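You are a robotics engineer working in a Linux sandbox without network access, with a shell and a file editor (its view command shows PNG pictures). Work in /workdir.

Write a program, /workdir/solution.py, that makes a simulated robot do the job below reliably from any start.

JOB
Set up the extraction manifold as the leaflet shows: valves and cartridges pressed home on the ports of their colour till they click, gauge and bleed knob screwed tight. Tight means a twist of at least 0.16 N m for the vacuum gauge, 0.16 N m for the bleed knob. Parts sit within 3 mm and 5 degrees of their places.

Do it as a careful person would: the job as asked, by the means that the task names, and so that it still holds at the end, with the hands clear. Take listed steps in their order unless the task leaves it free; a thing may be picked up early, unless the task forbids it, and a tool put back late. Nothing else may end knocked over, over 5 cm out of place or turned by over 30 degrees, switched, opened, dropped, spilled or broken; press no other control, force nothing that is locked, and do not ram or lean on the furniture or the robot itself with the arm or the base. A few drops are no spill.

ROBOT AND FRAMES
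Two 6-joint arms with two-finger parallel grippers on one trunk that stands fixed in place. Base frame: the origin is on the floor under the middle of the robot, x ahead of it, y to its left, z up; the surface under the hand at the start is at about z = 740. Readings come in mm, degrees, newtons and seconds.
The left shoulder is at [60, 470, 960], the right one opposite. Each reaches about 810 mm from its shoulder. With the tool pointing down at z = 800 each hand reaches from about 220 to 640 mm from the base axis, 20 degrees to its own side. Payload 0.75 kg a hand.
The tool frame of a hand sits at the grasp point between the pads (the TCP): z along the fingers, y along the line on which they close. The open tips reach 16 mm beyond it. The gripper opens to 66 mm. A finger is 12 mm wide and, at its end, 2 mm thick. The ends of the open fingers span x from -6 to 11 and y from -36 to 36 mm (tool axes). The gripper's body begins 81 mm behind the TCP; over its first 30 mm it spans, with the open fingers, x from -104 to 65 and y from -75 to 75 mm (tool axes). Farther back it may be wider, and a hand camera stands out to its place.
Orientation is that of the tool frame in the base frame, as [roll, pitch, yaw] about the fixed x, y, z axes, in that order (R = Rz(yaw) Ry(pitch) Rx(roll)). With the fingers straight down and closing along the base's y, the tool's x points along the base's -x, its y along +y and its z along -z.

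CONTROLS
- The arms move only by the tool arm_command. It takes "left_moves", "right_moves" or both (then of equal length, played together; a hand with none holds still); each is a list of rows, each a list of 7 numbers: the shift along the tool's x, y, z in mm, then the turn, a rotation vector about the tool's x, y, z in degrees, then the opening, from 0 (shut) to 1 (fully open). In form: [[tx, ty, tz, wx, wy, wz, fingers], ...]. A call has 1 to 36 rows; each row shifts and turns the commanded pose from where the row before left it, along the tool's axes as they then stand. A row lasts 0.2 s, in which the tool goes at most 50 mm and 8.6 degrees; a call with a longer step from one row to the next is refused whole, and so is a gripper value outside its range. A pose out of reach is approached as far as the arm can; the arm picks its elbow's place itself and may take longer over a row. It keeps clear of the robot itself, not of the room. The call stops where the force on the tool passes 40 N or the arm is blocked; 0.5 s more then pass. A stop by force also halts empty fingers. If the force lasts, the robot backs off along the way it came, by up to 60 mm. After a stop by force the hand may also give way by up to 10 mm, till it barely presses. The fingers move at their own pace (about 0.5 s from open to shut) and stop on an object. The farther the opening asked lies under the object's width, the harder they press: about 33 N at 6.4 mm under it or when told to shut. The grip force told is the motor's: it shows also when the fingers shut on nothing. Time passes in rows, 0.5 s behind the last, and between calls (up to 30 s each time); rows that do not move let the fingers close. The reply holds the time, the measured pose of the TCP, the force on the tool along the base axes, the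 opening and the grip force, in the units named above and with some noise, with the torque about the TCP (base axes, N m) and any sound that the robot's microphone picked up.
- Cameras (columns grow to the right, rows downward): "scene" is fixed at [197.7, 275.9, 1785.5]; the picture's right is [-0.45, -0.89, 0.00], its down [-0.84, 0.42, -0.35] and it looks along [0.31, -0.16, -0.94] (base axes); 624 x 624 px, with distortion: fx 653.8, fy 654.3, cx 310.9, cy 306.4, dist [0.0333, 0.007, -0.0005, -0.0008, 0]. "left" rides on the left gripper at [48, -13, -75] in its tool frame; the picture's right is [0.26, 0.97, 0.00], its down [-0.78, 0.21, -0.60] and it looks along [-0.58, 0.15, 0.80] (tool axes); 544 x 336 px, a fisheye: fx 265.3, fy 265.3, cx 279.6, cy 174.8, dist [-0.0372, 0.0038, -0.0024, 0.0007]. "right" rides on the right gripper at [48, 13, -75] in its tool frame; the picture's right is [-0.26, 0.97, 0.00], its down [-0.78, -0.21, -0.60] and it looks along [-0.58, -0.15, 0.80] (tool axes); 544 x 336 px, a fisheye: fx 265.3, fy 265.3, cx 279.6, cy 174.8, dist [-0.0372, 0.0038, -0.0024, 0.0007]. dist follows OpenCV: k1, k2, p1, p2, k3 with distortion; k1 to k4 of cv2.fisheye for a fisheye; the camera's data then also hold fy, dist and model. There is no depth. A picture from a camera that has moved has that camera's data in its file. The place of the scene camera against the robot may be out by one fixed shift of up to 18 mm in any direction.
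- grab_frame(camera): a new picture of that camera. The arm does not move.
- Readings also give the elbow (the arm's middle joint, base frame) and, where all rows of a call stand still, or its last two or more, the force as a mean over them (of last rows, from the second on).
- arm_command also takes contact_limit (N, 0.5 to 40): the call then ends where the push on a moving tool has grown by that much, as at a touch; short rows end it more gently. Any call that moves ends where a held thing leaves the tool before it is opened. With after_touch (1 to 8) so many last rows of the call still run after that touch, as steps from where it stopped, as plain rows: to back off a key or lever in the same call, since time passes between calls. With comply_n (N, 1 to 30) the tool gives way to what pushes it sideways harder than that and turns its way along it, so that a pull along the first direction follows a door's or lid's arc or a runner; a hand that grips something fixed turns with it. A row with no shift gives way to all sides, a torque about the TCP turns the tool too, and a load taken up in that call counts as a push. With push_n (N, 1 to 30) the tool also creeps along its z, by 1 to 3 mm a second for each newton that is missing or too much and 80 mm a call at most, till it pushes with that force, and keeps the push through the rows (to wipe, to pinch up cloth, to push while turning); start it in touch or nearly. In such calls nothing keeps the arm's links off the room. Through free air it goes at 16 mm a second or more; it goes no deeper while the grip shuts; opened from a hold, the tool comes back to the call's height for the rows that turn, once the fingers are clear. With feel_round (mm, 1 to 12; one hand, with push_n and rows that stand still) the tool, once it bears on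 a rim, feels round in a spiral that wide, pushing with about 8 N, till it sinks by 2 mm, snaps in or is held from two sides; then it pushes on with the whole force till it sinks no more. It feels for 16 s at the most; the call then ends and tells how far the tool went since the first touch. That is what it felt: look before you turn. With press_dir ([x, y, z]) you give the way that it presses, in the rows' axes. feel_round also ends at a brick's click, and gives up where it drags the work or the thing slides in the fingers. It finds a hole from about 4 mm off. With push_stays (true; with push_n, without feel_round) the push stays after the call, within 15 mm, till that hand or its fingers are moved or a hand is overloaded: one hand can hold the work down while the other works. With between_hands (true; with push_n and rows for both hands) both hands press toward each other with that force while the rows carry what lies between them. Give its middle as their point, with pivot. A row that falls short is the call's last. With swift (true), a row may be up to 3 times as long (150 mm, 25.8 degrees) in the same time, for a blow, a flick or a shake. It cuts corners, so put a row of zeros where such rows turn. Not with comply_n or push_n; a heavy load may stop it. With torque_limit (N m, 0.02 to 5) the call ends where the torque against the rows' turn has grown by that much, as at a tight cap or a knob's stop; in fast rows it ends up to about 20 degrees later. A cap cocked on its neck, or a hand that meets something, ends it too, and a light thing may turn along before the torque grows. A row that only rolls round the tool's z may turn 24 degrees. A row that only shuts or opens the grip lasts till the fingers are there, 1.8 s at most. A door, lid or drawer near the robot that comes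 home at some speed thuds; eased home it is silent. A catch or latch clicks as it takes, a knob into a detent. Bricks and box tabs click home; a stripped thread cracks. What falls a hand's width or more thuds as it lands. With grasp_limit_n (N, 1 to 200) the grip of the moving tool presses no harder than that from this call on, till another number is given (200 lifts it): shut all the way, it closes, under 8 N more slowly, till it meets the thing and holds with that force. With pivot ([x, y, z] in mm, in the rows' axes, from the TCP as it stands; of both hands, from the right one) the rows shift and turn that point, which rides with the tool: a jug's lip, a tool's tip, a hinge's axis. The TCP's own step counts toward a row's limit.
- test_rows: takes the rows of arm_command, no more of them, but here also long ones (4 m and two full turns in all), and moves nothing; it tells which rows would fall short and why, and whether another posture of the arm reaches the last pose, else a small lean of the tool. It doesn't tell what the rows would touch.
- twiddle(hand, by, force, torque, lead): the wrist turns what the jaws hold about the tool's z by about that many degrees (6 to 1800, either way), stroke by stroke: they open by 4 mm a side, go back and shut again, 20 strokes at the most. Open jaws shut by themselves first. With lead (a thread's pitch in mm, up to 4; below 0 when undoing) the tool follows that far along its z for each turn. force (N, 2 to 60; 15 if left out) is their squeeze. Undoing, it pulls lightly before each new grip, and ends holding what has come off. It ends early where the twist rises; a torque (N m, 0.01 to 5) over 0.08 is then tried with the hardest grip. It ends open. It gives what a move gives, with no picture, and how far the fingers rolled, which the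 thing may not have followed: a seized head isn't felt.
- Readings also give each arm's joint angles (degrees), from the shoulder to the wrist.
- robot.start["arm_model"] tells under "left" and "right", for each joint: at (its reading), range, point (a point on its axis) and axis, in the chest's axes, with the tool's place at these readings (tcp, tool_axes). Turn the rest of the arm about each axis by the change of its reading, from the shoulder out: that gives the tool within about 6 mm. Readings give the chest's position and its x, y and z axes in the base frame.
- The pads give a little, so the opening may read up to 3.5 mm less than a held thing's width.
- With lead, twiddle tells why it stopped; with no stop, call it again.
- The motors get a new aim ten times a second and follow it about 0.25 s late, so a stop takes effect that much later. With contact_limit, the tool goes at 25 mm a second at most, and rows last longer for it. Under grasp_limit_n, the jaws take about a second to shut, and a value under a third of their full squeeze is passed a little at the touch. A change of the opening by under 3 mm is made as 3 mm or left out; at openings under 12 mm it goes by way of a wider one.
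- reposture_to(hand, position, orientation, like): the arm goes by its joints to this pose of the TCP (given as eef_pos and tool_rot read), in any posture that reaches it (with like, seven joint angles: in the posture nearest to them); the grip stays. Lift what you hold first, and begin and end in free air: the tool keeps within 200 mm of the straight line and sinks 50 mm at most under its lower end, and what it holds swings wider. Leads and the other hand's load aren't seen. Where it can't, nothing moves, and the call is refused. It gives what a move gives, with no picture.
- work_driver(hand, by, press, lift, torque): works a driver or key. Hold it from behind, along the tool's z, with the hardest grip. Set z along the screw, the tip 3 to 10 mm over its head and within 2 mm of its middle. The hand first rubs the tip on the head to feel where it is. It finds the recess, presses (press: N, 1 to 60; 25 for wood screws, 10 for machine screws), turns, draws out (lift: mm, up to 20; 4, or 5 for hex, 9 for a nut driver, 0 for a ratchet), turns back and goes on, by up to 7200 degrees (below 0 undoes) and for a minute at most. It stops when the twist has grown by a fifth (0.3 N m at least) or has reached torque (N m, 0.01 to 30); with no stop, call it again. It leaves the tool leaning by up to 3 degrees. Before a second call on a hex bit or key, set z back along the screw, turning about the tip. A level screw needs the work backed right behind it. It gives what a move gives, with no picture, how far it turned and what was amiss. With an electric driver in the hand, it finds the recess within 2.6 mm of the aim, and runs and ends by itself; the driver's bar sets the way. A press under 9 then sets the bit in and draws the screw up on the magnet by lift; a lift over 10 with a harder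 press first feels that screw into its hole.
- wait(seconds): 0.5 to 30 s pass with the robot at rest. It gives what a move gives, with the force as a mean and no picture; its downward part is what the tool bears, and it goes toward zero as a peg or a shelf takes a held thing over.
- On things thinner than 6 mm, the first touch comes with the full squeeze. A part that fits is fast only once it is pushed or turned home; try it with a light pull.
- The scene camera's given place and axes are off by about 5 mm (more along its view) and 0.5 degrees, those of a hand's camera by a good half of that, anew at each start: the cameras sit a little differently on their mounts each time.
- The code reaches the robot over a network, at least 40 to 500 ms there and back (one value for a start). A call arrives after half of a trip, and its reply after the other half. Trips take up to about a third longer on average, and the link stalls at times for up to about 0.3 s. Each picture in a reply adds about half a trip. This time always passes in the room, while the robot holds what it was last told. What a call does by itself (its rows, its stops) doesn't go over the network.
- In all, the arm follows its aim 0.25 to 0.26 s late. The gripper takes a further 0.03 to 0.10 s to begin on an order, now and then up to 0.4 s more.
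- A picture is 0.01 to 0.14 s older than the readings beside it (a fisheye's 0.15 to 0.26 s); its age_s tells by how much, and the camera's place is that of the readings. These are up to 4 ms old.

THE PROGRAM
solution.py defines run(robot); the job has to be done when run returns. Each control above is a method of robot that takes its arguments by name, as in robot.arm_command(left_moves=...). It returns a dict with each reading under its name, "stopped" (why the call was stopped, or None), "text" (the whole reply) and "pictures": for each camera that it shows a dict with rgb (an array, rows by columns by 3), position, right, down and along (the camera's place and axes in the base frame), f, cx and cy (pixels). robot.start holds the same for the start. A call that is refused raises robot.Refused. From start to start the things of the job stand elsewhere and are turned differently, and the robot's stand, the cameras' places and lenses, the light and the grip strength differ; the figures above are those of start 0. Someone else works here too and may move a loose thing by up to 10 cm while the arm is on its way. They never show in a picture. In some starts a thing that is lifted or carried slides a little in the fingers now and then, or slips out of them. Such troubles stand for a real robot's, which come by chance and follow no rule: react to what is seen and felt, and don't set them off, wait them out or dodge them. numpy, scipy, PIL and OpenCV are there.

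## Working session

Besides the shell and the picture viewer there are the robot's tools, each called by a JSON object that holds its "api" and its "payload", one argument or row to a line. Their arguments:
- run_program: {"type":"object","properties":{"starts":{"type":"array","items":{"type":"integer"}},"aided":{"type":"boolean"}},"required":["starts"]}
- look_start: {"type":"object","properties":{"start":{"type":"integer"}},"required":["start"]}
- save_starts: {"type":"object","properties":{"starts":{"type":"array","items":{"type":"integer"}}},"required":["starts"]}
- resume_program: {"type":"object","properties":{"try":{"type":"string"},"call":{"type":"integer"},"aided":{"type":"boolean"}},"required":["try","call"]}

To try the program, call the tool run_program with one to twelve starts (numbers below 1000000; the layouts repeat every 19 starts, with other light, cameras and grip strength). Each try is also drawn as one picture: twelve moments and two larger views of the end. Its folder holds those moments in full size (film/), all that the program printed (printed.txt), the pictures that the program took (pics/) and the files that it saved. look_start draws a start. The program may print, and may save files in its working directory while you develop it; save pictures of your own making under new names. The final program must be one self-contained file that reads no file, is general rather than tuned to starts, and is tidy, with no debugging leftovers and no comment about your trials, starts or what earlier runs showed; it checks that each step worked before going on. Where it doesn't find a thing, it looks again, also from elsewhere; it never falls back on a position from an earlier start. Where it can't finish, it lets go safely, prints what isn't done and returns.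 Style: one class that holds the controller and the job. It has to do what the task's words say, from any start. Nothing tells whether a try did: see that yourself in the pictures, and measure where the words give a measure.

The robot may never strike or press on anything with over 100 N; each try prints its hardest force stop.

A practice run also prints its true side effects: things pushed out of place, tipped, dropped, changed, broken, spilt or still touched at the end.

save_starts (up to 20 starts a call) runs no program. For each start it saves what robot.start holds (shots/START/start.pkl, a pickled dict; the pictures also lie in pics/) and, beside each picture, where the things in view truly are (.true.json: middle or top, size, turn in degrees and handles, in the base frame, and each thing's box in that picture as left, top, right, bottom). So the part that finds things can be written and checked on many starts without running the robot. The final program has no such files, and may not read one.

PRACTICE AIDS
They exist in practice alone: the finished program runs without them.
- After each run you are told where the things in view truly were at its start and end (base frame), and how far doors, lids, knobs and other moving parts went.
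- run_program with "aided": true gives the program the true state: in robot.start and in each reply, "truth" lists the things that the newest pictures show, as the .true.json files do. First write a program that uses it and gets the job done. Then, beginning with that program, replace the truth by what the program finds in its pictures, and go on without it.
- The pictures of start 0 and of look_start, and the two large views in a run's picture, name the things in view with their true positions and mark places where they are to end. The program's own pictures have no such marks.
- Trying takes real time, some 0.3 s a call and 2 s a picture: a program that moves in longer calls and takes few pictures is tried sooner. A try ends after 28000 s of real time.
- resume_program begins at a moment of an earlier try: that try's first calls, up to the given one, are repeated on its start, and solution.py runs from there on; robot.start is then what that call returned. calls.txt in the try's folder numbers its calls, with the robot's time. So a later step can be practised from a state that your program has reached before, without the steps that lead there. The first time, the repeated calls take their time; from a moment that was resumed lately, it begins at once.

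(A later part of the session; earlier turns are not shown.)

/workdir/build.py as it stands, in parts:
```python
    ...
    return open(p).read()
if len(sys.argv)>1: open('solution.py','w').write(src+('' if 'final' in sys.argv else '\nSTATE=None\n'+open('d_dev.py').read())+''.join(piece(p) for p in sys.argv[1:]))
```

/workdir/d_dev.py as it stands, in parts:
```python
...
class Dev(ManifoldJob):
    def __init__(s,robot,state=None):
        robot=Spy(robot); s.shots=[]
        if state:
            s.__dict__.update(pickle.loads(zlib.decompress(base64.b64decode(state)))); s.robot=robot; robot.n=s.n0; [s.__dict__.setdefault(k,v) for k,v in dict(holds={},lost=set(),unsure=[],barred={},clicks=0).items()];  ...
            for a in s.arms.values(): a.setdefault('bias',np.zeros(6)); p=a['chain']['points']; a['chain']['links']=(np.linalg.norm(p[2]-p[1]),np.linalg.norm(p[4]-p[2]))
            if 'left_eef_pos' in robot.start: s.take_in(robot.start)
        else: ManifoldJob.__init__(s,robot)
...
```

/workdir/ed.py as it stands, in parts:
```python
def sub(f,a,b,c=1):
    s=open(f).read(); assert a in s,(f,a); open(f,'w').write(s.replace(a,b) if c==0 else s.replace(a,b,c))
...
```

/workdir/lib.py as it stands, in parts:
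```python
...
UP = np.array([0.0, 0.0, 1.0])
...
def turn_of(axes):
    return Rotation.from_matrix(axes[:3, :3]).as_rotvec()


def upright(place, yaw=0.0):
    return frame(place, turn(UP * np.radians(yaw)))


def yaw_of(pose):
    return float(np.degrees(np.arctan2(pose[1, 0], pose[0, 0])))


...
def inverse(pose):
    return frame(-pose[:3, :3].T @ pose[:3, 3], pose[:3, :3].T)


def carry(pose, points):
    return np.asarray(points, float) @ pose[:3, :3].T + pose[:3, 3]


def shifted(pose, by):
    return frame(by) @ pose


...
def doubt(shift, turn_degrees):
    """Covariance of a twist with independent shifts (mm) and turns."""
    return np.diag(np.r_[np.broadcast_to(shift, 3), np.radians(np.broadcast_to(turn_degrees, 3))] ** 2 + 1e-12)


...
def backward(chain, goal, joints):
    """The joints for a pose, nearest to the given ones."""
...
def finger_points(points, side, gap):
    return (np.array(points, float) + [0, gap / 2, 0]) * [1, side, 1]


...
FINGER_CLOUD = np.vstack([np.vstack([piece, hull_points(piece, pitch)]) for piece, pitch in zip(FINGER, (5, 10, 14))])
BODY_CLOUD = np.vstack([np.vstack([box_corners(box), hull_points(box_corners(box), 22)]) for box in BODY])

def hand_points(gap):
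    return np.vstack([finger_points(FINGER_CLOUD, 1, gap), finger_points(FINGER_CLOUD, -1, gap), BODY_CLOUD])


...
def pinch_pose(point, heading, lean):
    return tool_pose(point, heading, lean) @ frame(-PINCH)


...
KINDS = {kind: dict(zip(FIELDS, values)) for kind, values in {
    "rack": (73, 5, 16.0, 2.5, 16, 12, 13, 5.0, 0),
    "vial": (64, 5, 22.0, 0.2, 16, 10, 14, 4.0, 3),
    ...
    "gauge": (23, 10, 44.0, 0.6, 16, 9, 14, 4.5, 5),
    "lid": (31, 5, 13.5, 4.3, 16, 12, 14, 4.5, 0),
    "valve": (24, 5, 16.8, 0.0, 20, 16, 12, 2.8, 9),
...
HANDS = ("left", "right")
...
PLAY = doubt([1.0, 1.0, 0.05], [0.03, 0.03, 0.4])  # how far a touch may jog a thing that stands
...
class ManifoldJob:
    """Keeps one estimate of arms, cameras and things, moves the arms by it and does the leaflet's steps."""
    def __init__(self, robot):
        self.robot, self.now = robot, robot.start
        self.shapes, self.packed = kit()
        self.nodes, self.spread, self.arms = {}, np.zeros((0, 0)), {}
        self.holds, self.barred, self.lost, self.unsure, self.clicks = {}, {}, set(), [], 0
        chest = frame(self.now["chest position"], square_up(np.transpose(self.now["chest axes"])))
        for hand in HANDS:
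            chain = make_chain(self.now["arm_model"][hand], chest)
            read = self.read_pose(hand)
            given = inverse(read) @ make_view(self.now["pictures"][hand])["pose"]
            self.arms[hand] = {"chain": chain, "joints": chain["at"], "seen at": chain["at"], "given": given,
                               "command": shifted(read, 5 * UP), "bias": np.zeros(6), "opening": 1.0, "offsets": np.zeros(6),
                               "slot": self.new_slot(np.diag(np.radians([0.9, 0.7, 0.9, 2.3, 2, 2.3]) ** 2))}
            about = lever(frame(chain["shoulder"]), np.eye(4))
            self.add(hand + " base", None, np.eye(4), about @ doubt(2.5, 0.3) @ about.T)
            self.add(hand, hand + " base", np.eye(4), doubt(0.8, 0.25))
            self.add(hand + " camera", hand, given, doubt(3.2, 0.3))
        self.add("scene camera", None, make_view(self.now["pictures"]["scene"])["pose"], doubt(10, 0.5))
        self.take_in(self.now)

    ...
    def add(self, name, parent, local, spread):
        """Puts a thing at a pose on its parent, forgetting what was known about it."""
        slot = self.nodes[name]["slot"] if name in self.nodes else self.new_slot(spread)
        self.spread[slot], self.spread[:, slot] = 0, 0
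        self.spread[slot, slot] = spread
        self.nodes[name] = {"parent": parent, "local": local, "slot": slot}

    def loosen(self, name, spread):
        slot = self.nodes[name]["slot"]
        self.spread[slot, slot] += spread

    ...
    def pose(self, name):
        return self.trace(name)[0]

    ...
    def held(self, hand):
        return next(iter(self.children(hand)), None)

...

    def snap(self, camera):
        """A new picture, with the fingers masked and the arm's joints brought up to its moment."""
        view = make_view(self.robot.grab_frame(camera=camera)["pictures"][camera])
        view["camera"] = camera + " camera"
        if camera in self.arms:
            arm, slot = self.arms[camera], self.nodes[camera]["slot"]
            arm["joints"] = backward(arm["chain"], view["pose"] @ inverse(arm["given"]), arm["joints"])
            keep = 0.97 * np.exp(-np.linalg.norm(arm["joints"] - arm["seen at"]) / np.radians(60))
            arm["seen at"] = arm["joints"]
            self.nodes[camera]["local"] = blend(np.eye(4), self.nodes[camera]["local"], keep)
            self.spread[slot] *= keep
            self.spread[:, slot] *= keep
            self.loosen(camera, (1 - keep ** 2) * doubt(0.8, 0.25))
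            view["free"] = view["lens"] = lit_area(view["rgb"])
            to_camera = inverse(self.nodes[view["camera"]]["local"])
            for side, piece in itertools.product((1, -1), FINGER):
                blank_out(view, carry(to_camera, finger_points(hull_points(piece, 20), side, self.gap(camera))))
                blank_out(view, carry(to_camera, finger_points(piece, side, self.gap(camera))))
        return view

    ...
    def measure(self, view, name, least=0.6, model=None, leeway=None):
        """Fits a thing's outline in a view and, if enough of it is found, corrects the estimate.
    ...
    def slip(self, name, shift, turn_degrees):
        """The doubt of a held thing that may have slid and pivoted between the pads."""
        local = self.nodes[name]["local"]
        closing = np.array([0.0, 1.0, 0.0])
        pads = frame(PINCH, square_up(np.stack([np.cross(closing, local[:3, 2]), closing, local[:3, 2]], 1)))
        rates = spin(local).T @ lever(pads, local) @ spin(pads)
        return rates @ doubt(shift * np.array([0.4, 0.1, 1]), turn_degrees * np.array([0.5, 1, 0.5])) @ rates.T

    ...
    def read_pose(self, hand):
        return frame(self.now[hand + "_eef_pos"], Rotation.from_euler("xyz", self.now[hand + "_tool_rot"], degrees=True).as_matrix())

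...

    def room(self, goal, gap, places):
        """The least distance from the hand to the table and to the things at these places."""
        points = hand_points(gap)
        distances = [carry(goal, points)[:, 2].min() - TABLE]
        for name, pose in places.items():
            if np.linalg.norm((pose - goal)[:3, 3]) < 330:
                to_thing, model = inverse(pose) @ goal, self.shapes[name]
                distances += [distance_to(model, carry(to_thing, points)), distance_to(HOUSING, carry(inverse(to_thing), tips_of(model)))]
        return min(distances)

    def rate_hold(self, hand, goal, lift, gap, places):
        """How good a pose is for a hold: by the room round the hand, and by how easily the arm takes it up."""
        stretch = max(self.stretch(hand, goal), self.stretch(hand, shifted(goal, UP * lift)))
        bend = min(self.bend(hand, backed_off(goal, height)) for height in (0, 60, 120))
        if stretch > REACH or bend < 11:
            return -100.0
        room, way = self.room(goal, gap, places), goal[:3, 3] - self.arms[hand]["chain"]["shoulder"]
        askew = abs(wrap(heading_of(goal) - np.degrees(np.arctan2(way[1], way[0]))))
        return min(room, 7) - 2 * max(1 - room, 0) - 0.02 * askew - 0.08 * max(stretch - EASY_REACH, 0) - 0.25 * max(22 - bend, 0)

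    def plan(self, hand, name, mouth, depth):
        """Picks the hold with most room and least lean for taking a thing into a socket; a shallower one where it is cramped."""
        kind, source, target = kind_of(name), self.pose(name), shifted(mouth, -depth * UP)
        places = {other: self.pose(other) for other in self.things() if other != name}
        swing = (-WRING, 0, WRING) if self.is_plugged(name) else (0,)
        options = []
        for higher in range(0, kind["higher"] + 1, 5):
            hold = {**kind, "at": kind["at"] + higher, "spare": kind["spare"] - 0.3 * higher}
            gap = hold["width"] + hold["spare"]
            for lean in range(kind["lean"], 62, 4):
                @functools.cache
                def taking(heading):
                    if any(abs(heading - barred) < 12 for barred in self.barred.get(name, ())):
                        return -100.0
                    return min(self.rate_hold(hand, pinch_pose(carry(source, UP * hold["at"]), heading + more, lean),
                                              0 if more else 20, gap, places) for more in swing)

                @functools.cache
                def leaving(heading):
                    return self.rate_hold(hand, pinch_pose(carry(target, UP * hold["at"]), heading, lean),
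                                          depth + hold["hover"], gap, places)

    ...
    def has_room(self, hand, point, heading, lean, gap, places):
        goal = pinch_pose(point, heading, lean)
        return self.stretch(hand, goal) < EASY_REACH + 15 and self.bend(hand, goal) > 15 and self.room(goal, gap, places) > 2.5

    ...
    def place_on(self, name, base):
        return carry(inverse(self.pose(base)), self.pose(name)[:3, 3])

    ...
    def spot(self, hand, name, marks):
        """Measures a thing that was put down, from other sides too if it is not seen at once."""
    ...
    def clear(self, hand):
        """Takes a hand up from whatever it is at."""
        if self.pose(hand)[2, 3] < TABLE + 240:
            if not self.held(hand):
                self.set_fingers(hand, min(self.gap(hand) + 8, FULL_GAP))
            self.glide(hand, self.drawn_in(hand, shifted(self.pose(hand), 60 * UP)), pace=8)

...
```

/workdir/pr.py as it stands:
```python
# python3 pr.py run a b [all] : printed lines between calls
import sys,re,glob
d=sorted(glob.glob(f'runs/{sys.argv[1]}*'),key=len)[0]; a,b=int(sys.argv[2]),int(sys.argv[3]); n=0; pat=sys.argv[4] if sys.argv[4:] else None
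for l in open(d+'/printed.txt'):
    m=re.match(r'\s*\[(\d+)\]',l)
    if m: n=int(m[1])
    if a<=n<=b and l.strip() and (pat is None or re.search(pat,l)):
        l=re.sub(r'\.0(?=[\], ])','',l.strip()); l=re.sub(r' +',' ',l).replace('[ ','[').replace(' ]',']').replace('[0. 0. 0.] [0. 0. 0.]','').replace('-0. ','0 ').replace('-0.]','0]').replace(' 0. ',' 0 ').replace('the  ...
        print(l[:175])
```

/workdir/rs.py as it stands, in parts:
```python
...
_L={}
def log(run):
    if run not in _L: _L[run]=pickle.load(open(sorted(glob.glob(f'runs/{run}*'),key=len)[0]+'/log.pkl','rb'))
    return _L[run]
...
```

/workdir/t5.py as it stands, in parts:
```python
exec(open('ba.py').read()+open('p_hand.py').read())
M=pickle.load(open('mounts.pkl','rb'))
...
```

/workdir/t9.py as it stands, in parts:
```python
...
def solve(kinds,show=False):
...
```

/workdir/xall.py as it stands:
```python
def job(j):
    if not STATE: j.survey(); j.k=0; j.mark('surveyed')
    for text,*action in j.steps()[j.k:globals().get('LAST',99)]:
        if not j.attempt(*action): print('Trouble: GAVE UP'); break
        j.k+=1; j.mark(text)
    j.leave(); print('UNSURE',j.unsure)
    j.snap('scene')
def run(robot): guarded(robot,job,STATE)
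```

```bash
cd /workdir && sed -n 250,490p p_job.py; cat rs.py ed.py t62.py t63.py
```

```text
            if self.place_on(name, base)[2] > seat[2] + height + 2:
                aim = np.append(self.place_on(name, base)[:2] + np.array(seat[:2]), 2 * seat[2] + 2 * height) / 2
                self.glide(hand, self.goal_for(hand, base, aim), pace=6)

    def let_go(self, hand, base):
        name, hold = self.held(hand), self.holds[hand]
        self.press(hand, self.pose(hand), 0)
        self.hand_to(name, base, doubt(0.8, 1.5))
        self.loosen("lid" if self.is_plugged(name) else base or name, PLAY)
        self.set_fingers(hand, hold["width"] + hold["spare"])
        self.withdraw(hand, slant=self.is_plugged(name))

    def withdraw(self, hand, slant=False):
        start = self.pose(hand)
        self.glide(hand, self.drawn_in(hand, shifted(start, -55 * start[:3, 2] if slant else 45 * UP)), pace=8)
        self.glide(hand, self.drawn_in(hand, backed_off(start, 100)), opening=FULL_GAP)

    def put_back(self, hand):
        """Returns the held thing to where it was taken from; if that fails, the next call finds it a bare spot."""
        name, hold = self.held(hand), self.holds[hand]
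        base, local, marks = hold["home"]
        self.add("home", base, upright(local[:3, 3], yaw_of(local)), doubt(0.1, 0.1))
        hold["to"] = hold["from"] + yaw_of(self.pose("home"))
        if base:
            bare = max(([x, SIDE[hand] * y, TABLE] for x in (380, 450) for y in range(100, 500, 50)),
                       key=lambda spot: min(np.linalg.norm(self.pose(other)[:3, 3] - spot) for other in self.things()))
            hold["home"] = None, upright(bare, yaw_of(self.pose("home"))), []
            self.set_in(hand, "home", UP * GUIDES.get(base, TIP), [mark for mark in marks if mark != name])
        else:
            self.travel(hand, backed_off(self.goal_for(hand, "home", (0, 0, 0)), 70))
        self.lower(hand, "home", np.zeros(3))
        self.let_go(hand, base)

    def spot(self, hand, name, marks):
        """Measures a thing that was put down, from other sides too if it is not seen at once."""
        heading = heading_of(self.pose(hand))
        for side in (0, 25, -25):
            if side:
                top = carry(self.pose(name), UP * height_of(self.shapes[name]))
                self.travel(hand, backed_off(pinch_pose(top, heading + side, 28), 100))
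            view = self.snap(hand)
            for mark in marks:
                self.measure(view, mark, leeway=2 * PLAY)
            if self.measure(view, name, 0.55, leeway=doubt(2.0, 2.0)):
                return True
        return False

    def check(self, hand, name, base, seat, marks):
        """Objects unless a thing that was let go over its seat is seen to stand upright on it."""
        local = self.nodes[name]["local"]
        if abs(local[2, 3] - seat[2]) < 5:
            self.add(name, base, upright(seat, 180 * np.rint(yaw_of(local) / 180)), doubt([1.2, 1.2, 0.3], [0.5, 0.5, 0.8]))
        if not self.spot(hand, name, marks):
            self.unsure.append(f"the {name} could not be seen in its place")
        local = self.nodes[name]["local"]
        miss = local[:3, 3] - seat
        if np.linalg.norm(miss[:2]) > 5 or miss[2] > 3 or np.linalg.norm(local[:2, 2]) > np.radians(6):
            raise Trouble(f"the {name} does not sit right")

    # ------------------------------------------------------------ the leaflet's steps

    def put(self, name, base, seat, depth):
        """Stands a thing on a seat that lies so deep in its guide."""
        hand, mouth, marks = "left", seat + depth * UP, ["tank", base][:1 + (base != "tank")]
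        self.fetch(hand, name, base, mouth, depth)
        self.set_in(hand, base, mouth, marks)
        self.lower(hand, base, seat)
        self.let_go(hand, base)
        self.check(hand, name, base, seat, marks)

    def screw(self, name):
        """Sets the knob or gauge on its stud and turns it, stroke by stroke, till it stands against the slipping pads."""
        hand, kind, mouth = "right", kind_of(name), np.append(STUDS[name][:2], THREAD_TOP)
        if self.nodes[name]["parent"] != "tank":
            self.fetch(hand, name, "tank", mouth, kind["entry"])
            self.set_in(hand, "tank", mouth, ["tank"])
            self.press(hand, self.pose(hand), 0)
            self.hand_to(name, "tank", doubt([0.5, 0.5, 1.5], 1.0))
        lean, last, first = self.arc(hand, name)
        gap = kind["width"] + 7

        def at(heading):
            return pinch_pose(self.pose(name)[:3, 3] + UP * kind["at"], heading, lean)

        def sweep(a, b):
            return [at(heading) for heading in np.linspace(a, b, 2 + int(abs(b - a) / 7.4))[1:]]

        def stroke(squeeze, span):
            """Goes back open and turns forward. Gives the twist that the arm feels at the end."""
            back = sweep(heading_of(self.pose(hand)), last + span)
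            stopped = self.follow(hand, [gap, *back, None, 0, *sweep(last + span, last)], relax=False, grasp_limit_n=squeeze)
            return [] if stopped else [self.now[hand + "_wrist_torque"][2]]

        def height():
            self.loosen("tank", doubt([0.4, 0.4, 0], [0, 0, 0.25]))
            self.loosen(name, doubt([0.1, 0.1, 0.8], 0.2))
            if not any(name in self.look(hand, "tank", name) for _ in range(2)):
                self.clear(hand)
                if not self.spot(hand, name, ["tank"]):
                    self.lose(name)
                raise Trouble(f"the {name} is not seen on its stud")
            return self.place_on(name, "tank")[2] - THREAD_FOOT

        self.set_fingers(hand, gap)
        if np.linalg.norm(carry(self.pose(hand), PINCH) - carry(at(last), PINCH)) > 30:
            self.travel(hand, backed_off(at(last), 70))
            self.expect(hand, "tank")
            self.glide(hand, at(last), pace=8)
        self.follow(hand, sweep(heading_of(self.pose(hand)), first))
        left, running = height(), []
        for _ in range(int(950 / (first - last))):
            before = left
            running += sum((stroke(12, first - last) for _ in range(4)), [])
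            left = height()
            print(name, round(left, 1), np.round(running[-4:], 2).tolist(), self.true(name))
            if before < 1.2:
                break
        if left > 2.5:
            raise Trouble(f"the {name} does not run down its thread")
        twists = []
        for count in range(1, 25):
            twists += stroke(SQUEEZE[name], min(first - last, 40))
            if len(twists) > 2 and np.median(twists[-3:]) - np.median(running[:10]) > TIGHT:
                break
            if count % 4 == 0:
                height()
        else:
            self.unsure.append(f"the {name} could not be felt to be tight")
        print(name, "firm", np.round(twists - np.median(running[:10]), 2).tolist(), self.true(name))
        self.set_fingers(hand, gap)
        self.loosen("tank", PLAY)
        self.withdraw(hand)
        self.look(hand, "tank")

    def plug(self, name):
        """Presses a valve or cartridge home; one that the right hand can't take there, it leaves in the blue port for the left."""
        colour, part = name.split()

        def socket(colour):
            return ("lid", np.array([PORTS[colour], 0, LID_TOP])) if part == "valve" else (colour + " valve", VALVE_TOP * UP)

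        hand = "left" if PORTS[colour] < 0 else "right"
        if hand == "left" and self.held(hand) != name and not self.is_plugged(name):
            base, mouth = socket("blue")
            self.fetch("right", name, base, mouth, TIP)
            self.set_in("right", base, mouth, ["lid"])
            self.let_go("right", base)
            self.spot("right", name, ["lid"])
        base, mouth = socket(colour)
        self.fetch(hand, name, base, mouth, TIP)
        clicks = self.clicks
        self.set_in(hand, base, mouth, ["lid"])
        for _ in range(2):
            foot, aside = self.place_on(name, base), np.zeros(3)
            for push in range(11, 38, 3):
                if self.clicks > clicks:
                    break
                goal = self.goal_for(hand, base, (*foot[:2], self.place_on(name, base)[2] - 1))
                self.press(hand, goal, push, aside)
                aside = (aside + 0.6 * (carry(goal, PINCH) - carry(self.pose(hand), PINCH)) * [1, 1, 0]).clip(-2, 2)
                print("push", push, self.now[hand + "_contact_force"], self.place_on(name, base) - mouth, aside)
            if self.clicks > clicks:
                self.let_go(hand, base)
                self.add(name, base, frame(mouth - TIP * UP), doubt(0.2, 0.3))
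                return
            self.press(hand, self.pose(hand), 0)
            self.look(hand, "lid")
            self.glide(hand, self.goal_for(hand, base, (*mouth[:2], self.place_on(name, base)[2] + 2)), pace=4)
        self.let_go(hand, base)
        self.spot(hand, name, ["lid"])
        raise Trouble(f"the {name} did not click")

    def steps(self):
        """What the leaflet asks for, in its order: a description and how to do it."""
        steps = [("rack into the tank", self.put, "rack", "tank", FLOOR * UP, RIM - FLOOR)]
        for number, x in enumerate(sorted(PORTS.values(), reverse=True)):
            steps.append((f"vial {number + 1} into the rack", self.put_vial, f"vial {number + 1}", x))
        steps += [(f"{name} screwed tight", self.screw, name) for name in ("knob", "gauge")]
        steps.append(("lid onto the tank", self.put, "lid", "tank", (RIM - LID_LIP) * UP, LID_LIP))
        return steps + [(f"{colour} {part} pressed home", self.plug, f"{colour} {part}")
                        for part in ("valve", "cartridge") for colour in ("yellow", "red", "green", "blue")]

    def put_vial(self, name, x):
        along = np.sign((inverse(self.pose("tank")) @ self.pose("rack"))[0, 0])
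        self.put(name, "rack", np.array([x * along, 0, HOLE_FLOOR]), RACK_TOP - 1.5 - HOLE_FLOOR)

    def clear(self, hand):
        """Takes a hand up from whatever it is at."""
        if self.pose(hand)[2, 3] < TABLE + 240:
            if not self.held(hand):
                self.set_fingers(hand, min(self.gap(hand) + 8, FULL_GAP))
            self.glide(hand, self.drawn_in(hand, shifted(self.pose(hand), 60 * UP)), pace=8)

    def recover(self, afresh):
        """After trouble: takes the hands clear, looks for what is missing, and for a fresh start puts back what they hold."""
        for hand in HANDS:
            self.clear(hand)
        for name in sorted(self.lost):
            self.seek(name)
            self.lost.remove(name)
        for hand in HANDS:
            if afresh and self.held(hand):
                self.put_back(hand)

    def attempt(self, action, *arguments):
        """Does a step, with several tries. Tells whether it worked."""
        for count in range(TRIES):
            try:
                if count:
                    self.recover(afresh=count % 2 == 0)
                action(*arguments)
                return True
            except (Trouble, self.robot.Refused) as trouble:
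                print(f"Trouble: {trouble}.")
        return False

    def leave(self):
        """Puts back what is still held and takes the hands away."""
        self.lost.clear()
        for hand in HANDS:
            self.clear(hand)
            if self.held(hand):
                self.put_back(hand)
            self.park(hand)

    def work(self):
        steps = [("finding the parts", self.survey), *self.steps()]
        while steps and self.attempt(*steps[0][1:]):
            print(f"Done: {steps.pop(0)[0]}.")
        self.attempt(self.leave)
        for remark in self.unsure:
            print(f"Not confirmed: {remark}.")
        print("Not done: " + "; ".join(step[0] for step in steps) + "." if steps else "The manifold is set up.")
# reload the job's state at a shot
import pickle,zlib,glob,sys,time
import numpy as np
from lib import *
np.set_printoptions(precision=2,suppress=True,linewidth=200)
_L={}
def log(run):
    if run not in _L: _L[run]=pickle.load(open(sorted(glob.glob(f'runs/{run}*'),key=len)[0]+'/log.pkl','rb'))
    return _L[run]
def unpack(view):
    v=dict(view); v.pop('maps',None)
    if v['rgb'].ndim<3:
        v['rgb']=cv2.imdecode(v['rgb'],1)
        for k in ('free','lens'):
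            if k in v: v[k]=np.unpackbits(v[k])[:v['rgb'].size//3].reshape(v['rgb'].shape[:2])>0
    return v
def at(run,n):
    x=[s for s in log(run)['shots'] if s['n']==n][0]
    j=ManifoldJob.__new__(ManifoldJob); j.__dict__.update(pickle.loads(zlib.decompress(x['state']))); j.shapes,j.packed=kit()
    v=unpack(x['view']); v['image']=make_view(dict(rgb=v['rgb'],right=[1,0,0],down=[0,1,0],along=[0,0,1],position=[0,0,0],f=1,cx=0,cy=0))['image']
    return j,v,x
def sub(f,a,b,c=1):
    s=open(f).read(); assert a in s,(f,a); open(f,'w').write(s.replace(a,b) if c==0 else s.replace(a,b,c))
def cut(f,a,b,new):
    s=open(f).read(); i=s.index(a); k=s.index(b,i) if b else len(s); open(f,'w').write(s[:i]+new+s[k:])
import rs,sys,numpy as np,pickle,zlib
from lib import *
np.set_printoptions(precision=2,suppress=True,linewidth=200)
for run in sys.argv[1:]:
  L=rs.log(run); D={h:[] for h in HANDS}
  for x in L['shots']:
    hand=x['view']['camera'].split()[0]
    if hand=='scene': continue
    j=ManifoldJob.__new__(ManifoldJob); j.__dict__.update(pickle.loads(zlib.decompress(x['state'])))
    a=j.arms[hand]; read=j.read_pose(hand); cam=x['view']['pose']
    D[hand].append((read[:3,:3],cam[:3,3]-carry(read,a['given'][:3,3]),np.degrees(turn_of(cam[:3,:3]@(read@a['given'])[:3,:3].T))))
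  for hand in HANDS:
    A=np.vstack([np.c_[R,np.eye(3)] for R,d,w in D[hand]]); b=np.concatenate([d for R,d,w in D[hand]]); W=np.array([w for R,d,w in D[hand]])
    s=np.linalg.lstsq(A,b,rcond=None)[0]; r=(b-A@s).reshape(-1,3); b=b.reshape(-1,3)
    print(run,hand,len(b),'raw rms',np.sqrt((b**2).mean(0)),'tool',s[:3],'base',s[3:],'resid sd',r.std(0),'max',np.abs(r).max(0),'rot',W.mean(0),W.std(0))
  rs._L.clear()
import rs,sys,numpy as np,pickle,zlib
from lib import *
np.set_printoptions(precision=1,suppress=True,linewidth=200)
for run in sys.argv[1:]:
  L=rs.log(run); D={h:[] for h in HANDS}; C={c[0]:c for c in L['calls']}
  for x in L['shots']:
    hand=x['view']['camera'].split()[0]
    if hand=='scene': continue
    j=ManifoldJob.__new__(ManifoldJob); j.__dict__.update(pickle.loads(zlib.decompress(x['state'])))
    a=j.arms[hand]; read=j.read_pose(hand); cam=x['view']['pose']
    D[hand].append((read[:3,:3],cam[:3,3]-carry(read,a['given'][:3,3]),(x['n'],[i[0] for i in x['items']],read[:3,3])))
  for hand in HANDS:
    A=np.vstack([np.c_[R,np.eye(3)] for R,d,w in D[hand]]); b=np.concatenate([d for R,d,w in D[hand]])
    s=np.linalg.lstsq(A,b,rcond=None)[0]; r=(b-A@s).reshape(-1,3)
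    for rr,(R,d,w) in zip(r,D[hand]):
        if np.linalg.norm(rr)>.8: print(run,hand,rr,*w)
    print(np.percentile(np.linalg.norm(r,axis=1),[50,90,97]).round(2).tolist())
  print(C[x['n']][3].keys() if run==sys.argv[1] else '')
  rs._L.clear()
```

```bash
cd /workdir && cat > t65.py <<'EOF'
import rs,sys,numpy as np,pickle,zlib
from lib import *
np.set_printoptions(precision=2,suppress=True,linewidth=200)
for run in sys.argv[1:]:
  L=rs.log(run); N={h:np.eye(3,4)*0.05 for h in HANDS}; E={h:[] for h in HANDS}
  for x in L['shots']:
    hand=x['view']['camera'].split()[0]
    if hand=='scene': continue
    j=ManifoldJob.__new__(ManifoldJob); j.__dict__.update(pickle.loads(zlib.decompress(x['state'])))
    a=j.arms[hand]; read=j.read_pose(hand); cam=x['view']['pose']
    rates=np.eye(3)-read[:3,:3]@a['chain']['tool'][:3,:3].T
    off=cam[:3,3]-carry(read,a['given'][:3,3])
    N[hand]+=rates.T@np.c_[rates,off]
    s=np.linalg.solve(N[hand][:,:3],N[hand][:,3]); E[hand].append((np.linalg.norm(off),np.linalg.norm(off-rates@s),*s))
  for h in HANDS:
    e=np.array(E[h]); print(run,h,np.percentile(e[:,:2],[50,90,99],axis=0).T.ravel(),e[5,2:],e[-1,2:], np.degrees(turn_of(j.arms[h]['chain']['tool'])))
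  rs._L.clear()
EOF
python3 t65.py 038_start17 038_start14 038_start16 038_start48; python3 pr.py 038_start14 357 430 | cut -c1-220
```

```text
038_start17 left [1.16 1.57 2.06 0.3  0.53 0.92] [ 0.38 -0.8  -0.25] [ 0.31 -1.03 -0.55] [  -0.15 -179.53   -0.85]
[357] right tank: ok 0.95/217/s3 0.95/216/s3 [-1.5 0.4 0.7] [0.3 0.3 0.5]
== MARK gauge screwed tight call 357 t=1101.0
plan lid {'at': 31, 'higher': 5, 'width': 13.5, 'weight': 4.3, 'lean': 48, 'spare': 12, 'hover': 14, 'entry': 4.5, 'push': 0, 'from': 90, 'to': 0.6, 'ease': 6, 'score': 8.4}
[362] left tank: ok 0.93/196/s3 0.93/197/s2 [1.5 1.3 0.3] [0.2 0.1 -0.3]
[364] left tank: ok 0.90/209/s2 0.90/208/s1 [0 0 0.4] [0.1 0.2 0.]
[366] left tank: ok 0.98/163/s1 [-0.3 0.6 -0.3] [0.1 0.1 0.]
[368] left lid: ok 0.92/227/s1 0.92/227/s1 [0.5 0.5 -0.8] [0.1 0 0.2]
[370] left lid: ok 0.90/219/s1 0.91/220/s0 [0.1 0.4 -0.2] [0. 0 0.1]
[372] left lid: ok 0.90/234/s0 0.90/233/s0 [-0.2 -0.1 0] [0. 0 0.]
[374] left lid: ok 0.81/199/s0 0.83/204/s0 [-0.1 -0.1 -0.1] [0 0 0]
[379] left lid: ok 0.86/212/s4 0.88/216/s2 [1. -0.1 -0.3] [-0.1 -0.1 0.1] true [755, 362, 760] yaw -115 tilt 0 z [740, 780] e-t [0.3 8.7 0.5]
[381] left lid: ok 0.85/211/s1 0.85/209/s0 [0.2 0 0] [0. -0.1 -0.1] true [749, 363, 762] yaw -115 tilt 2 z [740, 784] e-t [0. 8.7 0.1]
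[384] left lid: ok 0.85/208/s1 0.85/208/s0 [0.1 0.1 0] [0.1 -0.1 -0.1] true [507, 70, 944] yaw -90 tilt 1 z [923, 965] e-t [2.6 5.9 -0.2]
[384] left tank: ok 1.00/28/s0 [0.3 0.7 0.2] [0.1 0 0]
[386] left lid: ok 0.85/209/s0 0.85/210/s0 [0.1 0 0] [0. 0 0] true [535, 69, 882] yaw -90 tilt 0 z [861, 902] e-t [2.6 6.5 -0.8]
[386] left tank: ok 0.97/37/s0 [0.1 0.2 0.3] [0. 0 0.]
[388] left lid: ok 0.85/209/s0 0.85/210/s0 [0. 0 0] [0. 0 0] true [534, 70, 874] yaw -90 tilt 0 z [854, 895] e-t [2.9 6.3 -0.6]
[388] left tank: ok 1.00/39/s0 [0.1 0.1 0.] [0. 0 0.]
[395] left lid: ok 0.83/206/s0 0.84/207/s0 [0. 0 0] [0. 0 0] true [535, 69, 866] yaw -91 tilt 0 z [846, 887] e-t [2.3 5.6 -0.3]
[395] left tank: ok 1.00/20/s0 [0 0 0.] [0. 0 0]
[397] left lid: ok 0.83/204/s0 0.83/205/s0 [0. 0 0.] [0. 0 0] true [533, 71, 867] yaw -90 tilt 0 z [846, 887] e-t [2.7 5.7 -0.8]
[397] left tank: ok 1.00/20/s0 [0.1 0 0.1] [0. 0 0]
[406] left lid: ok 0.83/206/s0 0.83/206/s0 [0. 0 0] [0. 0 0] true [534, 70, 868] yaw -91 tilt 1 z [847, 890] e-t [2.1 5.9 -0.7]
[406] left tank: ok 0.96/24/s0 0.96/24/s0 [0 0 -0.1] [0 0 0]
[408] left lid: ok 0.84/207/s0 0.83/206/s0 [0 0 0.] [0. 0 0] true [534, 71, 868] yaw -90 tilt 1 z [847, 890] e-t [2.4 6.3 -0.4]
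[408] left tank: ok 0.95/21/s0 0.95/21/s0 [0. 0 0.] [0 0 0.]
[419] left lid: ok 0.83/204/s0 0.84/207/s0 [0. 0 0] [0. 0 0] true [536, 69, 869] yaw -91 tilt 1 z [848, 891] e-t [2.6 6.5 -0.8]
[419] left tank: ok 0.97/39/s0 [-0.1 0.2 -0.1] [0. 0 0.]
[421] left lid: ok 0.85/210/s0 0.85/209/s0 [0 0 0.] [0. 0 0] true [535, 71, 868] yaw -90 tilt 0 z [847, 888] e-t [2.3 6.1 -0.8]
[421] left tank: ok 0.90/18/s0 0.90/18/s0 [0.1 0 0.1] [0. 0 0]
[428] left lid: ok 0.83/206/s0 0.84/208/s0 [0. 0 0.] [0 0 0] true [535, 71, 867] yaw -90 tilt 1 z [846, 889] e-t [2.2 6.3 -0.8]
[428] left tank: ok 0.95/20/s0 0.95/19/s0 [-0.1 0 -0.1] [0 0 0]
[430] left lid: ok 0.84/207/s0 0.84/207/s0 [0 0 0] [0. 0 0.] true [535, 68, 871] yaw -90 tilt 0 z [850, 891] e-t [2.4 6.6 -0.8]
[430] left tank: ok 0.93/38/s0 0.95/39/s0 [0.1 0.1 0.] [0. 0 0]Traceback (most recent call last):
  File "/workdir/t65.py", line 16, in <module>
    e=np.array(E[h]); print(run,h,np.percentile(e[:,:2],[50,90,99],axis=0).T.ravel(),e[5,2:],e[-1,2:], np.degrees(turn_of(j.arms[h]['chain']['tool'])))
                                                                                     ~^^^^^^
IndexError: index 5 is out of bounds for axis 0 with size 2
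```

```bash
cd /workdir && sed -i 's/e=np.array(E\[h\]); print/e=np.array(E[h]); len(e)>6 and print/' t65.py && python3 t65.py 038_start14 038_start16 038_start48; python3 t62.py 038_start14 038_start48; cat t64.py; python3 - <<'EOF'
import rs,numpy as np
np.set_printoptions(precision=1,suppress=True,linewidth=200)
L=rs.log('038_start14')
for n,k,kw,r in L['calls']:
    if 386<=n<=408 and k=='arm_command':
        t=[t for t in r.get('truth') or [] if t['name']=='manifold lid']
        print(n,len(kw['left_moves']),np.array(kw['left_moves'])[:,:3].sum(0),r['left_eef_pos'],r['left_contact_force'],r['left_joint angles'],r['stopped'],t and (t[0]['centre'],t[0]['foot_top_z']))
EOF
```

```text
038_start14 left [1.24 1.51 1.75 0.33 0.53 0.83] [-1.2   0.17 -1.35] [-1.24  0.22 -0.94] [  -0.09 -179.58   -0.88]
038_start14 right [0.43 0.62 0.86 0.26 0.46 0.57] [0.1  0.11 0.63] [0.01 0.36 0.21] [   0.35 -179.51    0.76]
038_start16 left [0.68 1.44 2.21 0.4  0.69 1.08] [-0.14 -1.16 -0.08] [-0.14 -1.3  -0.62] [  -0.05 -179.56   -0.68]
038_start16 right [0.53 0.85 1.13 0.29 0.49 0.71] [-0.42 -0.23  0.27] [-0.51 -0.07  0.28] [   0.01 -179.72    0.7 ]
038_start48 left [1.2  1.62 2.29 0.3  0.57 1.77] [-1.4  -0.22 -1.47] [-1.28 -0.13 -1.25] [  -0.14 -179.66   -0.82]
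038_start48 right [0.49 0.76 1.05 0.42 0.65 0.9 ] [-0.08  0.15  0.28] [-0.11  0.28  0.1 ] [   0.03 -179.77    0.94]
038_start14 left 175 raw rms [0.96 0.3  0.65] tool [-1.22 -0.18 -1.07] base [-1.15  0.25 -0.94] resid sd [0.22 0.19 0.21] max [0.56 0.63 0.96] rot [ 0.07 -0.04 -0.04] [0.06 0.07 0.06]
038_start14 right 127 raw rms [0.32 0.29 0.18] tool [-0.1  -0.31  0.09] base [ 0.    0.41 -0.02] resid sd [0.18 0.15 0.17] max [0.52 0.41 0.46] rot [ 0.03 -0.01 -0.07] [0.05 0.07 0.07]
038_start48 left 122 raw rms [1.01 0.47 0.55] tool [-1.32  0.2  -1.08] base [-1.43 -0.12 -1.2 ] resid sd [0.21 0.2  0.39] max [0.85 0.82 2.61] rot [-0.01  0.01 -0.05] [0.06 0.07 0.08]
038_start48 right 126 raw rms [0.22 0.45 0.24] tool [-0.12 -0.14  0.1 ] base [-0.1   0.43 -0.1 ] resid sd [0.2  0.19 0.22] max [0.81 0.62 1.04] rot [ 0.04 -0.06 -0.06] [0.06 0.07 0.06]
# aims of logged calls following a shot
import rs,sys,numpy as np
from lib import *
np.set_printoptions(precision=2,suppress=True,linewidth=200)
run,n,last,hand=sys.argv[1],int(sys.argv[2]),int(sys.argv[3]),sys.argv[4]
j,v,x=rs.at(run,n); a=j.arms[hand]; cmd=a['command']; q=a['joints']
print('joints',np.degrees(q),'aim',np.degrees(j.aim(hand)))
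for m,k,kw,r in rs.log(run)['calls']:
    if n<m<=last and k=='arm_command':
        for row in kw[hand+'_moves']:
            cmd=nudged(cmd,np.r_[row[:3],np.radians(row[3:6])]); print('   ',np.degrees(backward(a['chain'],cmd,q)+a['bias']))
        print(m,'->',np.array(r[hand+'_joint angles'])[a['chain']['real']],r[hand+'_eef_pos'],r[hand+'_contact_force'])
387 9 [6.6 1.1 6.6] [531.5, 85.7, 886.2] [0.6, -1.3, -3.6] [49.5, 39.7, 0.0, 74.7, -49.1, 45.9, 84.5] None ([534.0, 71.0, 874.0], [854.0, 894.0])
389 3 [8.8 1.1 9.3] [532.8, 85.0, 884.5] [-4.4, 3.9, -0.6] [49.5, 40.0, 0.0, 74.7, -50.1, 45.5, 84.6] None ([536.0, 70.0, 873.0], [852.0, 893.0])
390 3 [ 1.2  0.2 -0. ] [532.2, 85.0, 882.5] [-6.7, 7.9, -0.5] [49.5, 40.1, 0.0, 74.7, -49.7, 45.5, 84.3] None ([535.0, 70.0, 870.0], [850.0, 891.0])
391 3 [ 0.5  0.  -0. ] [532.0, 85.2, 881.7] [-6.8, 7.6, -1.1] [49.5, 40.2, 0.0, 74.7, -49.5, 45.6, 84.3] None ([535.0, 70.0, 870.0], [849.0, 890.0])
392 3 [ 1.9 -0.   1.7] [532.3, 85.1, 879.8] [-5.9, 7.3, -1.7] [49.5, 40.4, 0.0, 74.6, -49.6, 45.5, 84.7] None ([535.0, 70.0, 868.0], [847.0, 888.0])
393 3 [1.9 0.1 1.5] [532.0, 84.7, 879.4] [-3.6, 1.8, -0.3] [49.5, 40.5, 0.0, 74.6, -49.5, 45.4, 84.4] None ([535.0, 70.0, 867.0], [846.0, 888.0])
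394 3 [ 0.3 -0.1  0.4] [532.3, 83.6, 879.1] [0.9, -1.7, 0.5] [49.5, 40.6, 0.0, 74.6, -49.7, 45.1, 84.8] None ([535.0, 69.0, 867.0], [847.0, 887.0])
396 6 [-12.5  -0.9 -13.1] [530.5, 85.8, 879.1] [6.7, -7.5, -4.0] [49.5, 40.2, 0.0, 75.1, -49.6, 45.4, 85.2] None ([533.0, 71.0, 867.0], [846.0, 887.0])
398 3 [-10.   -2.5  -7.9] [531.0, 85.9, 879.6] [1.1, -0.3, -7.2] [49.5, 40.1, 0.0, 75.2, -49.9, 45.4, 85.2] None ([533.0, 71.0, 868.0], [847.0, 888.0])
399 3 [ 0.4 -0.5 -0. ] [531.4, 85.5, 881.1] [7.6, -9.6, -6.2] [49.5, 40.1, 0.0, 75.1, -50.0, 45.3, 85.4] None ([534.0, 70.0, 869.0], [849.0, 889.0])
400 3 [ 0.8 -0.1 -0. ] [530.6, 85.0, 880.9] [2.7, -1.9, -7.9] [49.5, 40.0, 0.0, 75.1, -49.7, 45.2, 84.7] None ([533.0, 70.0, 869.0], [848.0, 889.0])
401 3 [19.1  4.3 16.6] [530.5, 84.7, 881.0] [-4.8, 6.1, -1.3] [49.6, 40.0, 0.0, 75.1, -49.6, 45.2, 84.9] None ([533.0, 69.0, 869.0], [849.0, 889.0])
402 3 [-0.4 -0.1  0.1] [530.4, 84.2, 881.0] [-6.7, 9.0, -1.8] [49.6, 40.1, 0.0, 75.1, -49.7, 45.2, 84.8] None ([533.0, 69.0, 869.0], [849.0, 889.0])
403 3 [-0.3  0.3  0.2] [531.0, 83.6, 881.4] [-0.8, -0.2, 0.0] [49.6, 40.1, 0.0, 75.0, -49.9, 45.1, 85.1] None ([534.0, 69.0, 869.0], [849.0, 889.0])
404 3 [0.2 0.8 0.2] [531.0, 84.4, 880.9] [-1.0, 2.3, -1.2] [49.6, 40.1, 0.0, 75.0, -49.8, 45.3, 84.6] None ([533.0, 69.0, 869.0], [848.0, 890.0])
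405 3 [0.6 0.2 0.5] [531.0, 84.9, 880.6] [-3.8, 4.8, -1.8] [49.6, 40.2, 0.0, 75.0, -49.8, 45.4, 84.6] None ([534.0, 70.0, 868.0], [847.0, 890.0])
407 6 [-13.1  -2.1  -9.7] [531.2, 86.1, 880.5] [-1.9, 3.0, -5.3] [49.4, 40.2, 0.0, 74.7, -49.1, 45.7, 84.2] None ([534.0, 71.0, 868.0], [847.0, 890.0])
```

```bash
cd /workdir && cp lib.py lib_prev.py && python3 - <<'EOF'
from ed import *
sub('p_core.py','''            arm["joints"] = backward(arm["chain"], view["pose"] @ inverse(arm["given"]), arm["joints"])
''','''            arm["joints"] = backward(arm["chain"], self.tool_at(camera, view), arm["joints"])
''')
sub('p_core.py','''    def snap(self, camera):
''','''    def tool_at(self, hand, view):
        """The tool's reading at a picture's moment. The camera's given place has a fixed shift, learnt as the hand turns."""
        arm, read = self.arms[hand], self.read_pose(hand)
        tool = view["pose"] @ inverse(arm["given"])
        rates = np.eye(3) - read[:3, :3] @ arm["chain"]["tool"][:3, :3].T
        arm["sums"] = arm["sums"] + rates.T @ np.c_[rates, view["pose"][:3, 3] - carry(read, arm["given"][:3, 3])]
        return shifted(tool, -rates @ np.linalg.solve(arm["sums"][:, :3], arm["sums"][:, 3]))

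    def snap(self, camera):
''')
sub('p_core.py','''"opening": 1.0, "offsets": np.zeros(6),
                               "slot"''','''"opening": 1.0, "offsets": np.zeros(6),
                               "sums": 0.1 * np.eye(3, 4), "slot"''')
sub('d_dev.py',"a.setdefault('bias',np.zeros(6));","a.setdefault('bias',np.zeros(6)); a.setdefault('sums',0.1*np.eye(3,4));")
sub('p_things.py','"rack": (73, 5, 16.0, 2.5, 16, 12, 13, 5.0, 0)','"rack": (73, 5, 16.0, 2.5, 16, 12, 13, 5.0, 3)')
sub('p_things.py','"lid": (31, 5, 13.5, 4.3, 16, 12, 14, 4.5, 0)','"lid": (31, 5, 13.5, 4.3, 16, 12, 14, 4.5, 5)')
# both gaps
sub('p_hand.py','''def hand_points(gap):
    return np.vstack([finger_points(FINGER_CLOUD, 1, gap), finger_points(FINGER_CLOUD, -1, gap), BODY_CLOUD])''',
'''@functools.cache
def hand_points(gaps):
    return np.vstack([finger_points(FINGER_CLOUD, side, gap) for side in (1, -1) for gap in gaps] + [BODY_CLOUD])''')
sub('p_job.py','''    def room(self, goal, gap, places):
        """The least distance from the hand to the table and to the things at these places."""
        points = hand_points(gap)''','''    def room(self, goal, gaps, places):
        """The least distance from the hand, at each of its gaps, to the table and to the things at these places."""
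        points = hand_points(gaps)''')
sub('p_job.py','def rate_hold(self, hand, goal, lift, gap, places):','def rate_hold(self, hand, goal, lift, gaps, places):')
sub('p_job.py','room, way = self.room(goal, gap, places)','room, way = self.room(goal, gaps, places)')
sub('p_job.py','''            gap = hold["width"] + hold["spare"]
''','''            gaps = hold["width"], hold["width"] + hold["spare"]
''')
sub('p_job.py','0 if more else 20, gap, places)','0 if more else 20, gaps, places)')
sub('p_job.py','depth + hold["hover"], gap, places)','depth + hold["hover"], gaps, places)')
sub('p_job.py','self.room(goal, gap, places) > 2.5','self.room(goal, (gap,), places) > 2.5')
# check
sub('p_job.py','''    def spot(self, hand, name, marks):
        """Measures a thing that was put down, from other sides too if it is not seen at once."""''','''    def spot(self, hand, name, marks, fall=0.0):
        """Measures a thing that was put down, from other sides too if it is not seen at once. It may have stuck in its fall."""''')
sub('p_job.py','leeway=doubt(2.0, 2.0)):','leeway=doubt([2.0, 2.0, max(2.0, fall / 2)], 2.0)):')
sub('p_job.py','''        if abs(local[2, 3] - seat[2]) < 5:
            self.add(name, base, upright(seat, 180 * np.rint(yaw_of(local) / 180)), doubt([1.2, 1.2, 0.3], [0.5, 0.5, 0.8]))
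        if not self.spot(hand, name, marks):''','''        self.add(name, base, upright(seat, 180 * np.rint(yaw_of(local) / 180)), doubt([1.2, 1.2, 0.3], [0.5, 0.5, 0.8]))
        if not self.spot(hand, name, marks, local[2, 3] - seat[2]):''')
# restoring aim
sub('p_job.py','''        gap = kind["width"] + 7

        def at(heading):
            return pinch_pose(self.pose(name)[:3, 3] + UP * kind["at"], heading, lean)
''','''        gap, origin = kind["width"] + 7, self.pose(name)[:3, 3]

        def at(heading):
            """Aims a little toward where the stud was at first, so that the strokes don't walk the tank away."""
            place = self.pose(name)[:3, 3]
            return pinch_pose(place + ((origin - place) * [0.5, 0.5, 0]).clip(-2, 2) + UP * kind["at"], heading, lean)
''')
EOF
python3 build.py xall.py; cat t57.py; python3 - <<'EOF'
import rs,numpy as np
from lib import *
import lib_old
j,v,x=rs.at('038_start40',215)
print([(i[0],i[3]) for i in x['items']])
for lib in (lib_old,__import__('lib')):
    j,v,x=rs.at('038_start40',215); j.__class__=lib.ManifoldJob
    print(j.measure(v,'tank',leeway=2*PLAY), j.measure(v,'knob',leeway=2*PLAY), j.place_on('knob','tank'))
print(np.degrees(j.arms['right']['chain']['range']))
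EOF
for r in runs/038_*; do echo $r; ls $r | head -20 | tr '\n' ' '; break; done
```

```text
# find + plans on all layouts
from rs import *
import json
from multiprocessing import Pool
class R: pass
def job(s):
    r=R(); r.start=pickle.load(open(f'shots/{s}/start.pkl','rb')); j=ManifoldJob(r); v=make_view(r.start['pictures']['scene']); v['camera']='scene camera'
    T=json.load(open(glob.glob(f'shots/{s}/pics/*scene*.true.json')[0])); T=T if isinstance(T,list) else T['things']
    out=[]
    for name,hand in OWNERS.items():
        ok=j.find(v,name,work_area(hand)); k={'gauge':'vacuum gauge','knob':'bleed knob','lid':'manifold lid','rack':'vial rack'}.get(name); t=[t for t in T if t['name']==k]
        e=np.linalg.norm(j.pose(name)[:2,3]-t[0]['centre'][:2]) if t and name in j.nodes else 0
        if not ok or e>20: out.append(f'{name}: {ok} {e:.0f} intruth={bool(t)}')
    return j,out
def f(s):
    j,out=job(s)
    for name in ('knob','gauge'):
        if name in j.nodes and 'tank' in j.nodes:
            try: h=j.plan('right',name,j.pose('tank')@frame(np.append(STUDS[name][:2],THREAD_TOP)),kind_of(name)['entry']); out.append(f"{name} at {h['at']} lean {h['lean']} from {h['from']:.0f} ease {h['ease']:.1f} sc {h['score']:.1f}")
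            except Trouble as t: out.append(str(t))
    return s,out
if __name__=='__main__':
    with Pool(2) as p:
        for s,o in p.imap(f,range(19)): print(s,' | '.join(o),flush=True)
[('knob', False)]
False False [396.22 120.54  -0.77]
False True [397.2  120.62  -0.89]
[[-175.  175.]
 [-104.   70.]
 [   2.  178.]
 [-175.  175.]
 [-105.  126.]
 [-175.  175.]]
runs/038_start13
calls.txt film film.png log.pkl pics printed.txt solution.py state_101.txt state_13.txt state_141.txt state_178.txt state_217.txt state_296.txt state_373.txt state_419.txt state_498.txt state_57.txt state_654.txt state_694.txt state_732.txt 
```

```bash
cd /workdir && cat > t66.py <<'EOF'
import rs,sys,numpy as np,lib,lib_old,collections
from multiprocessing import Pool
def f(run):
    out=[]
    for x in rs.log(run)['shots'][::3]:
        names=[i[0] for i in x['items']]
        if 'scene' in x['view']['camera'] or not names or names[0] in lib.HANDS: continue
        res=[]
        for L in (lib_old,lib):
            j,v,_=rs.at(run,x['n']); j.__class__=L.ManifoldJob; hand=v['camera'].split()[0]; r={}
            for name in dict.fromkeys(names):
                if name not in j.nodes: continue
                if j.held(hand)==name: j.loosen(name,j.slip(name,.1,.15)); ok=j.measure(v,name,leeway=j.slip(name,2,4))
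                else: ok=j.measure(v,name,leeway=2*lib.PLAY)
                r[name]=(ok,(lib.inverse(j.pose(hand))@j.pose(name))[:3,3])
            res.append(r)
        for k in res[0]: out.append((run,x['n'],k,res[0][k][0],res[1][k][0],np.linalg.norm(res[0][k][1]-res[1][k][1])))
    rs._L.clear(); return out
if __name__=='__main__':
    with Pool(2) as p: R=sum(p.map(f,['038_start%d'%s for s in (13,15,16,39,40,48)]),[])
    print(len(R),np.percentile([r[5] for r in R],[50,90,99]))
    for r in R:
        if r[3]!=r[4] or r[5]>.7: print(r)
EOF
time python3 t66.py
```

```text
709 [0.02 0.11 0.81]
('038_start13', 81, 'tank', True, True, np.float64(0.9861246121084337))
('038_start13', 274, 'tank', True, True, np.float64(0.7791763651233528))
('038_start13', 617, 'red valve', True, True, np.float64(1.1221009180765993))
('038_start15', 151, 'vial 3', True, True, np.float64(0.814221618184147))
('038_start15', 836, 'green cartridge', True, True, np.float64(1.025492457968982))
('038_start16', 240, 'knob', True, True, np.float64(0.9700166855477951))
('038_start16', 298, 'gauge', False, True, np.float64(0.6795010563047736))
('038_start16', 602, 'blue valve', False, True, np.float64(0.07635032471926076))
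('038_start16', 627, 'tray', True, True, np.float64(0.7259074052091721))
('038_start39', 434, 'yellow valve', True, True, np.float64(1.2924367420448337))
('038_start40', 228, 'knob', False, True, np.float64(1.941515301666977))
('038_start48', 251, 'knob', True, True, np.float64(0.7722146140084739))
('038_start48', 601, 'green valve', True, False, np.float64(0.058286911795573854))
('038_start48', 630, 'blue valve', True, True, np.float64(1.118739731588018))
real	2m4.271s
user	3m34.895s
sys	0m1.020s
```

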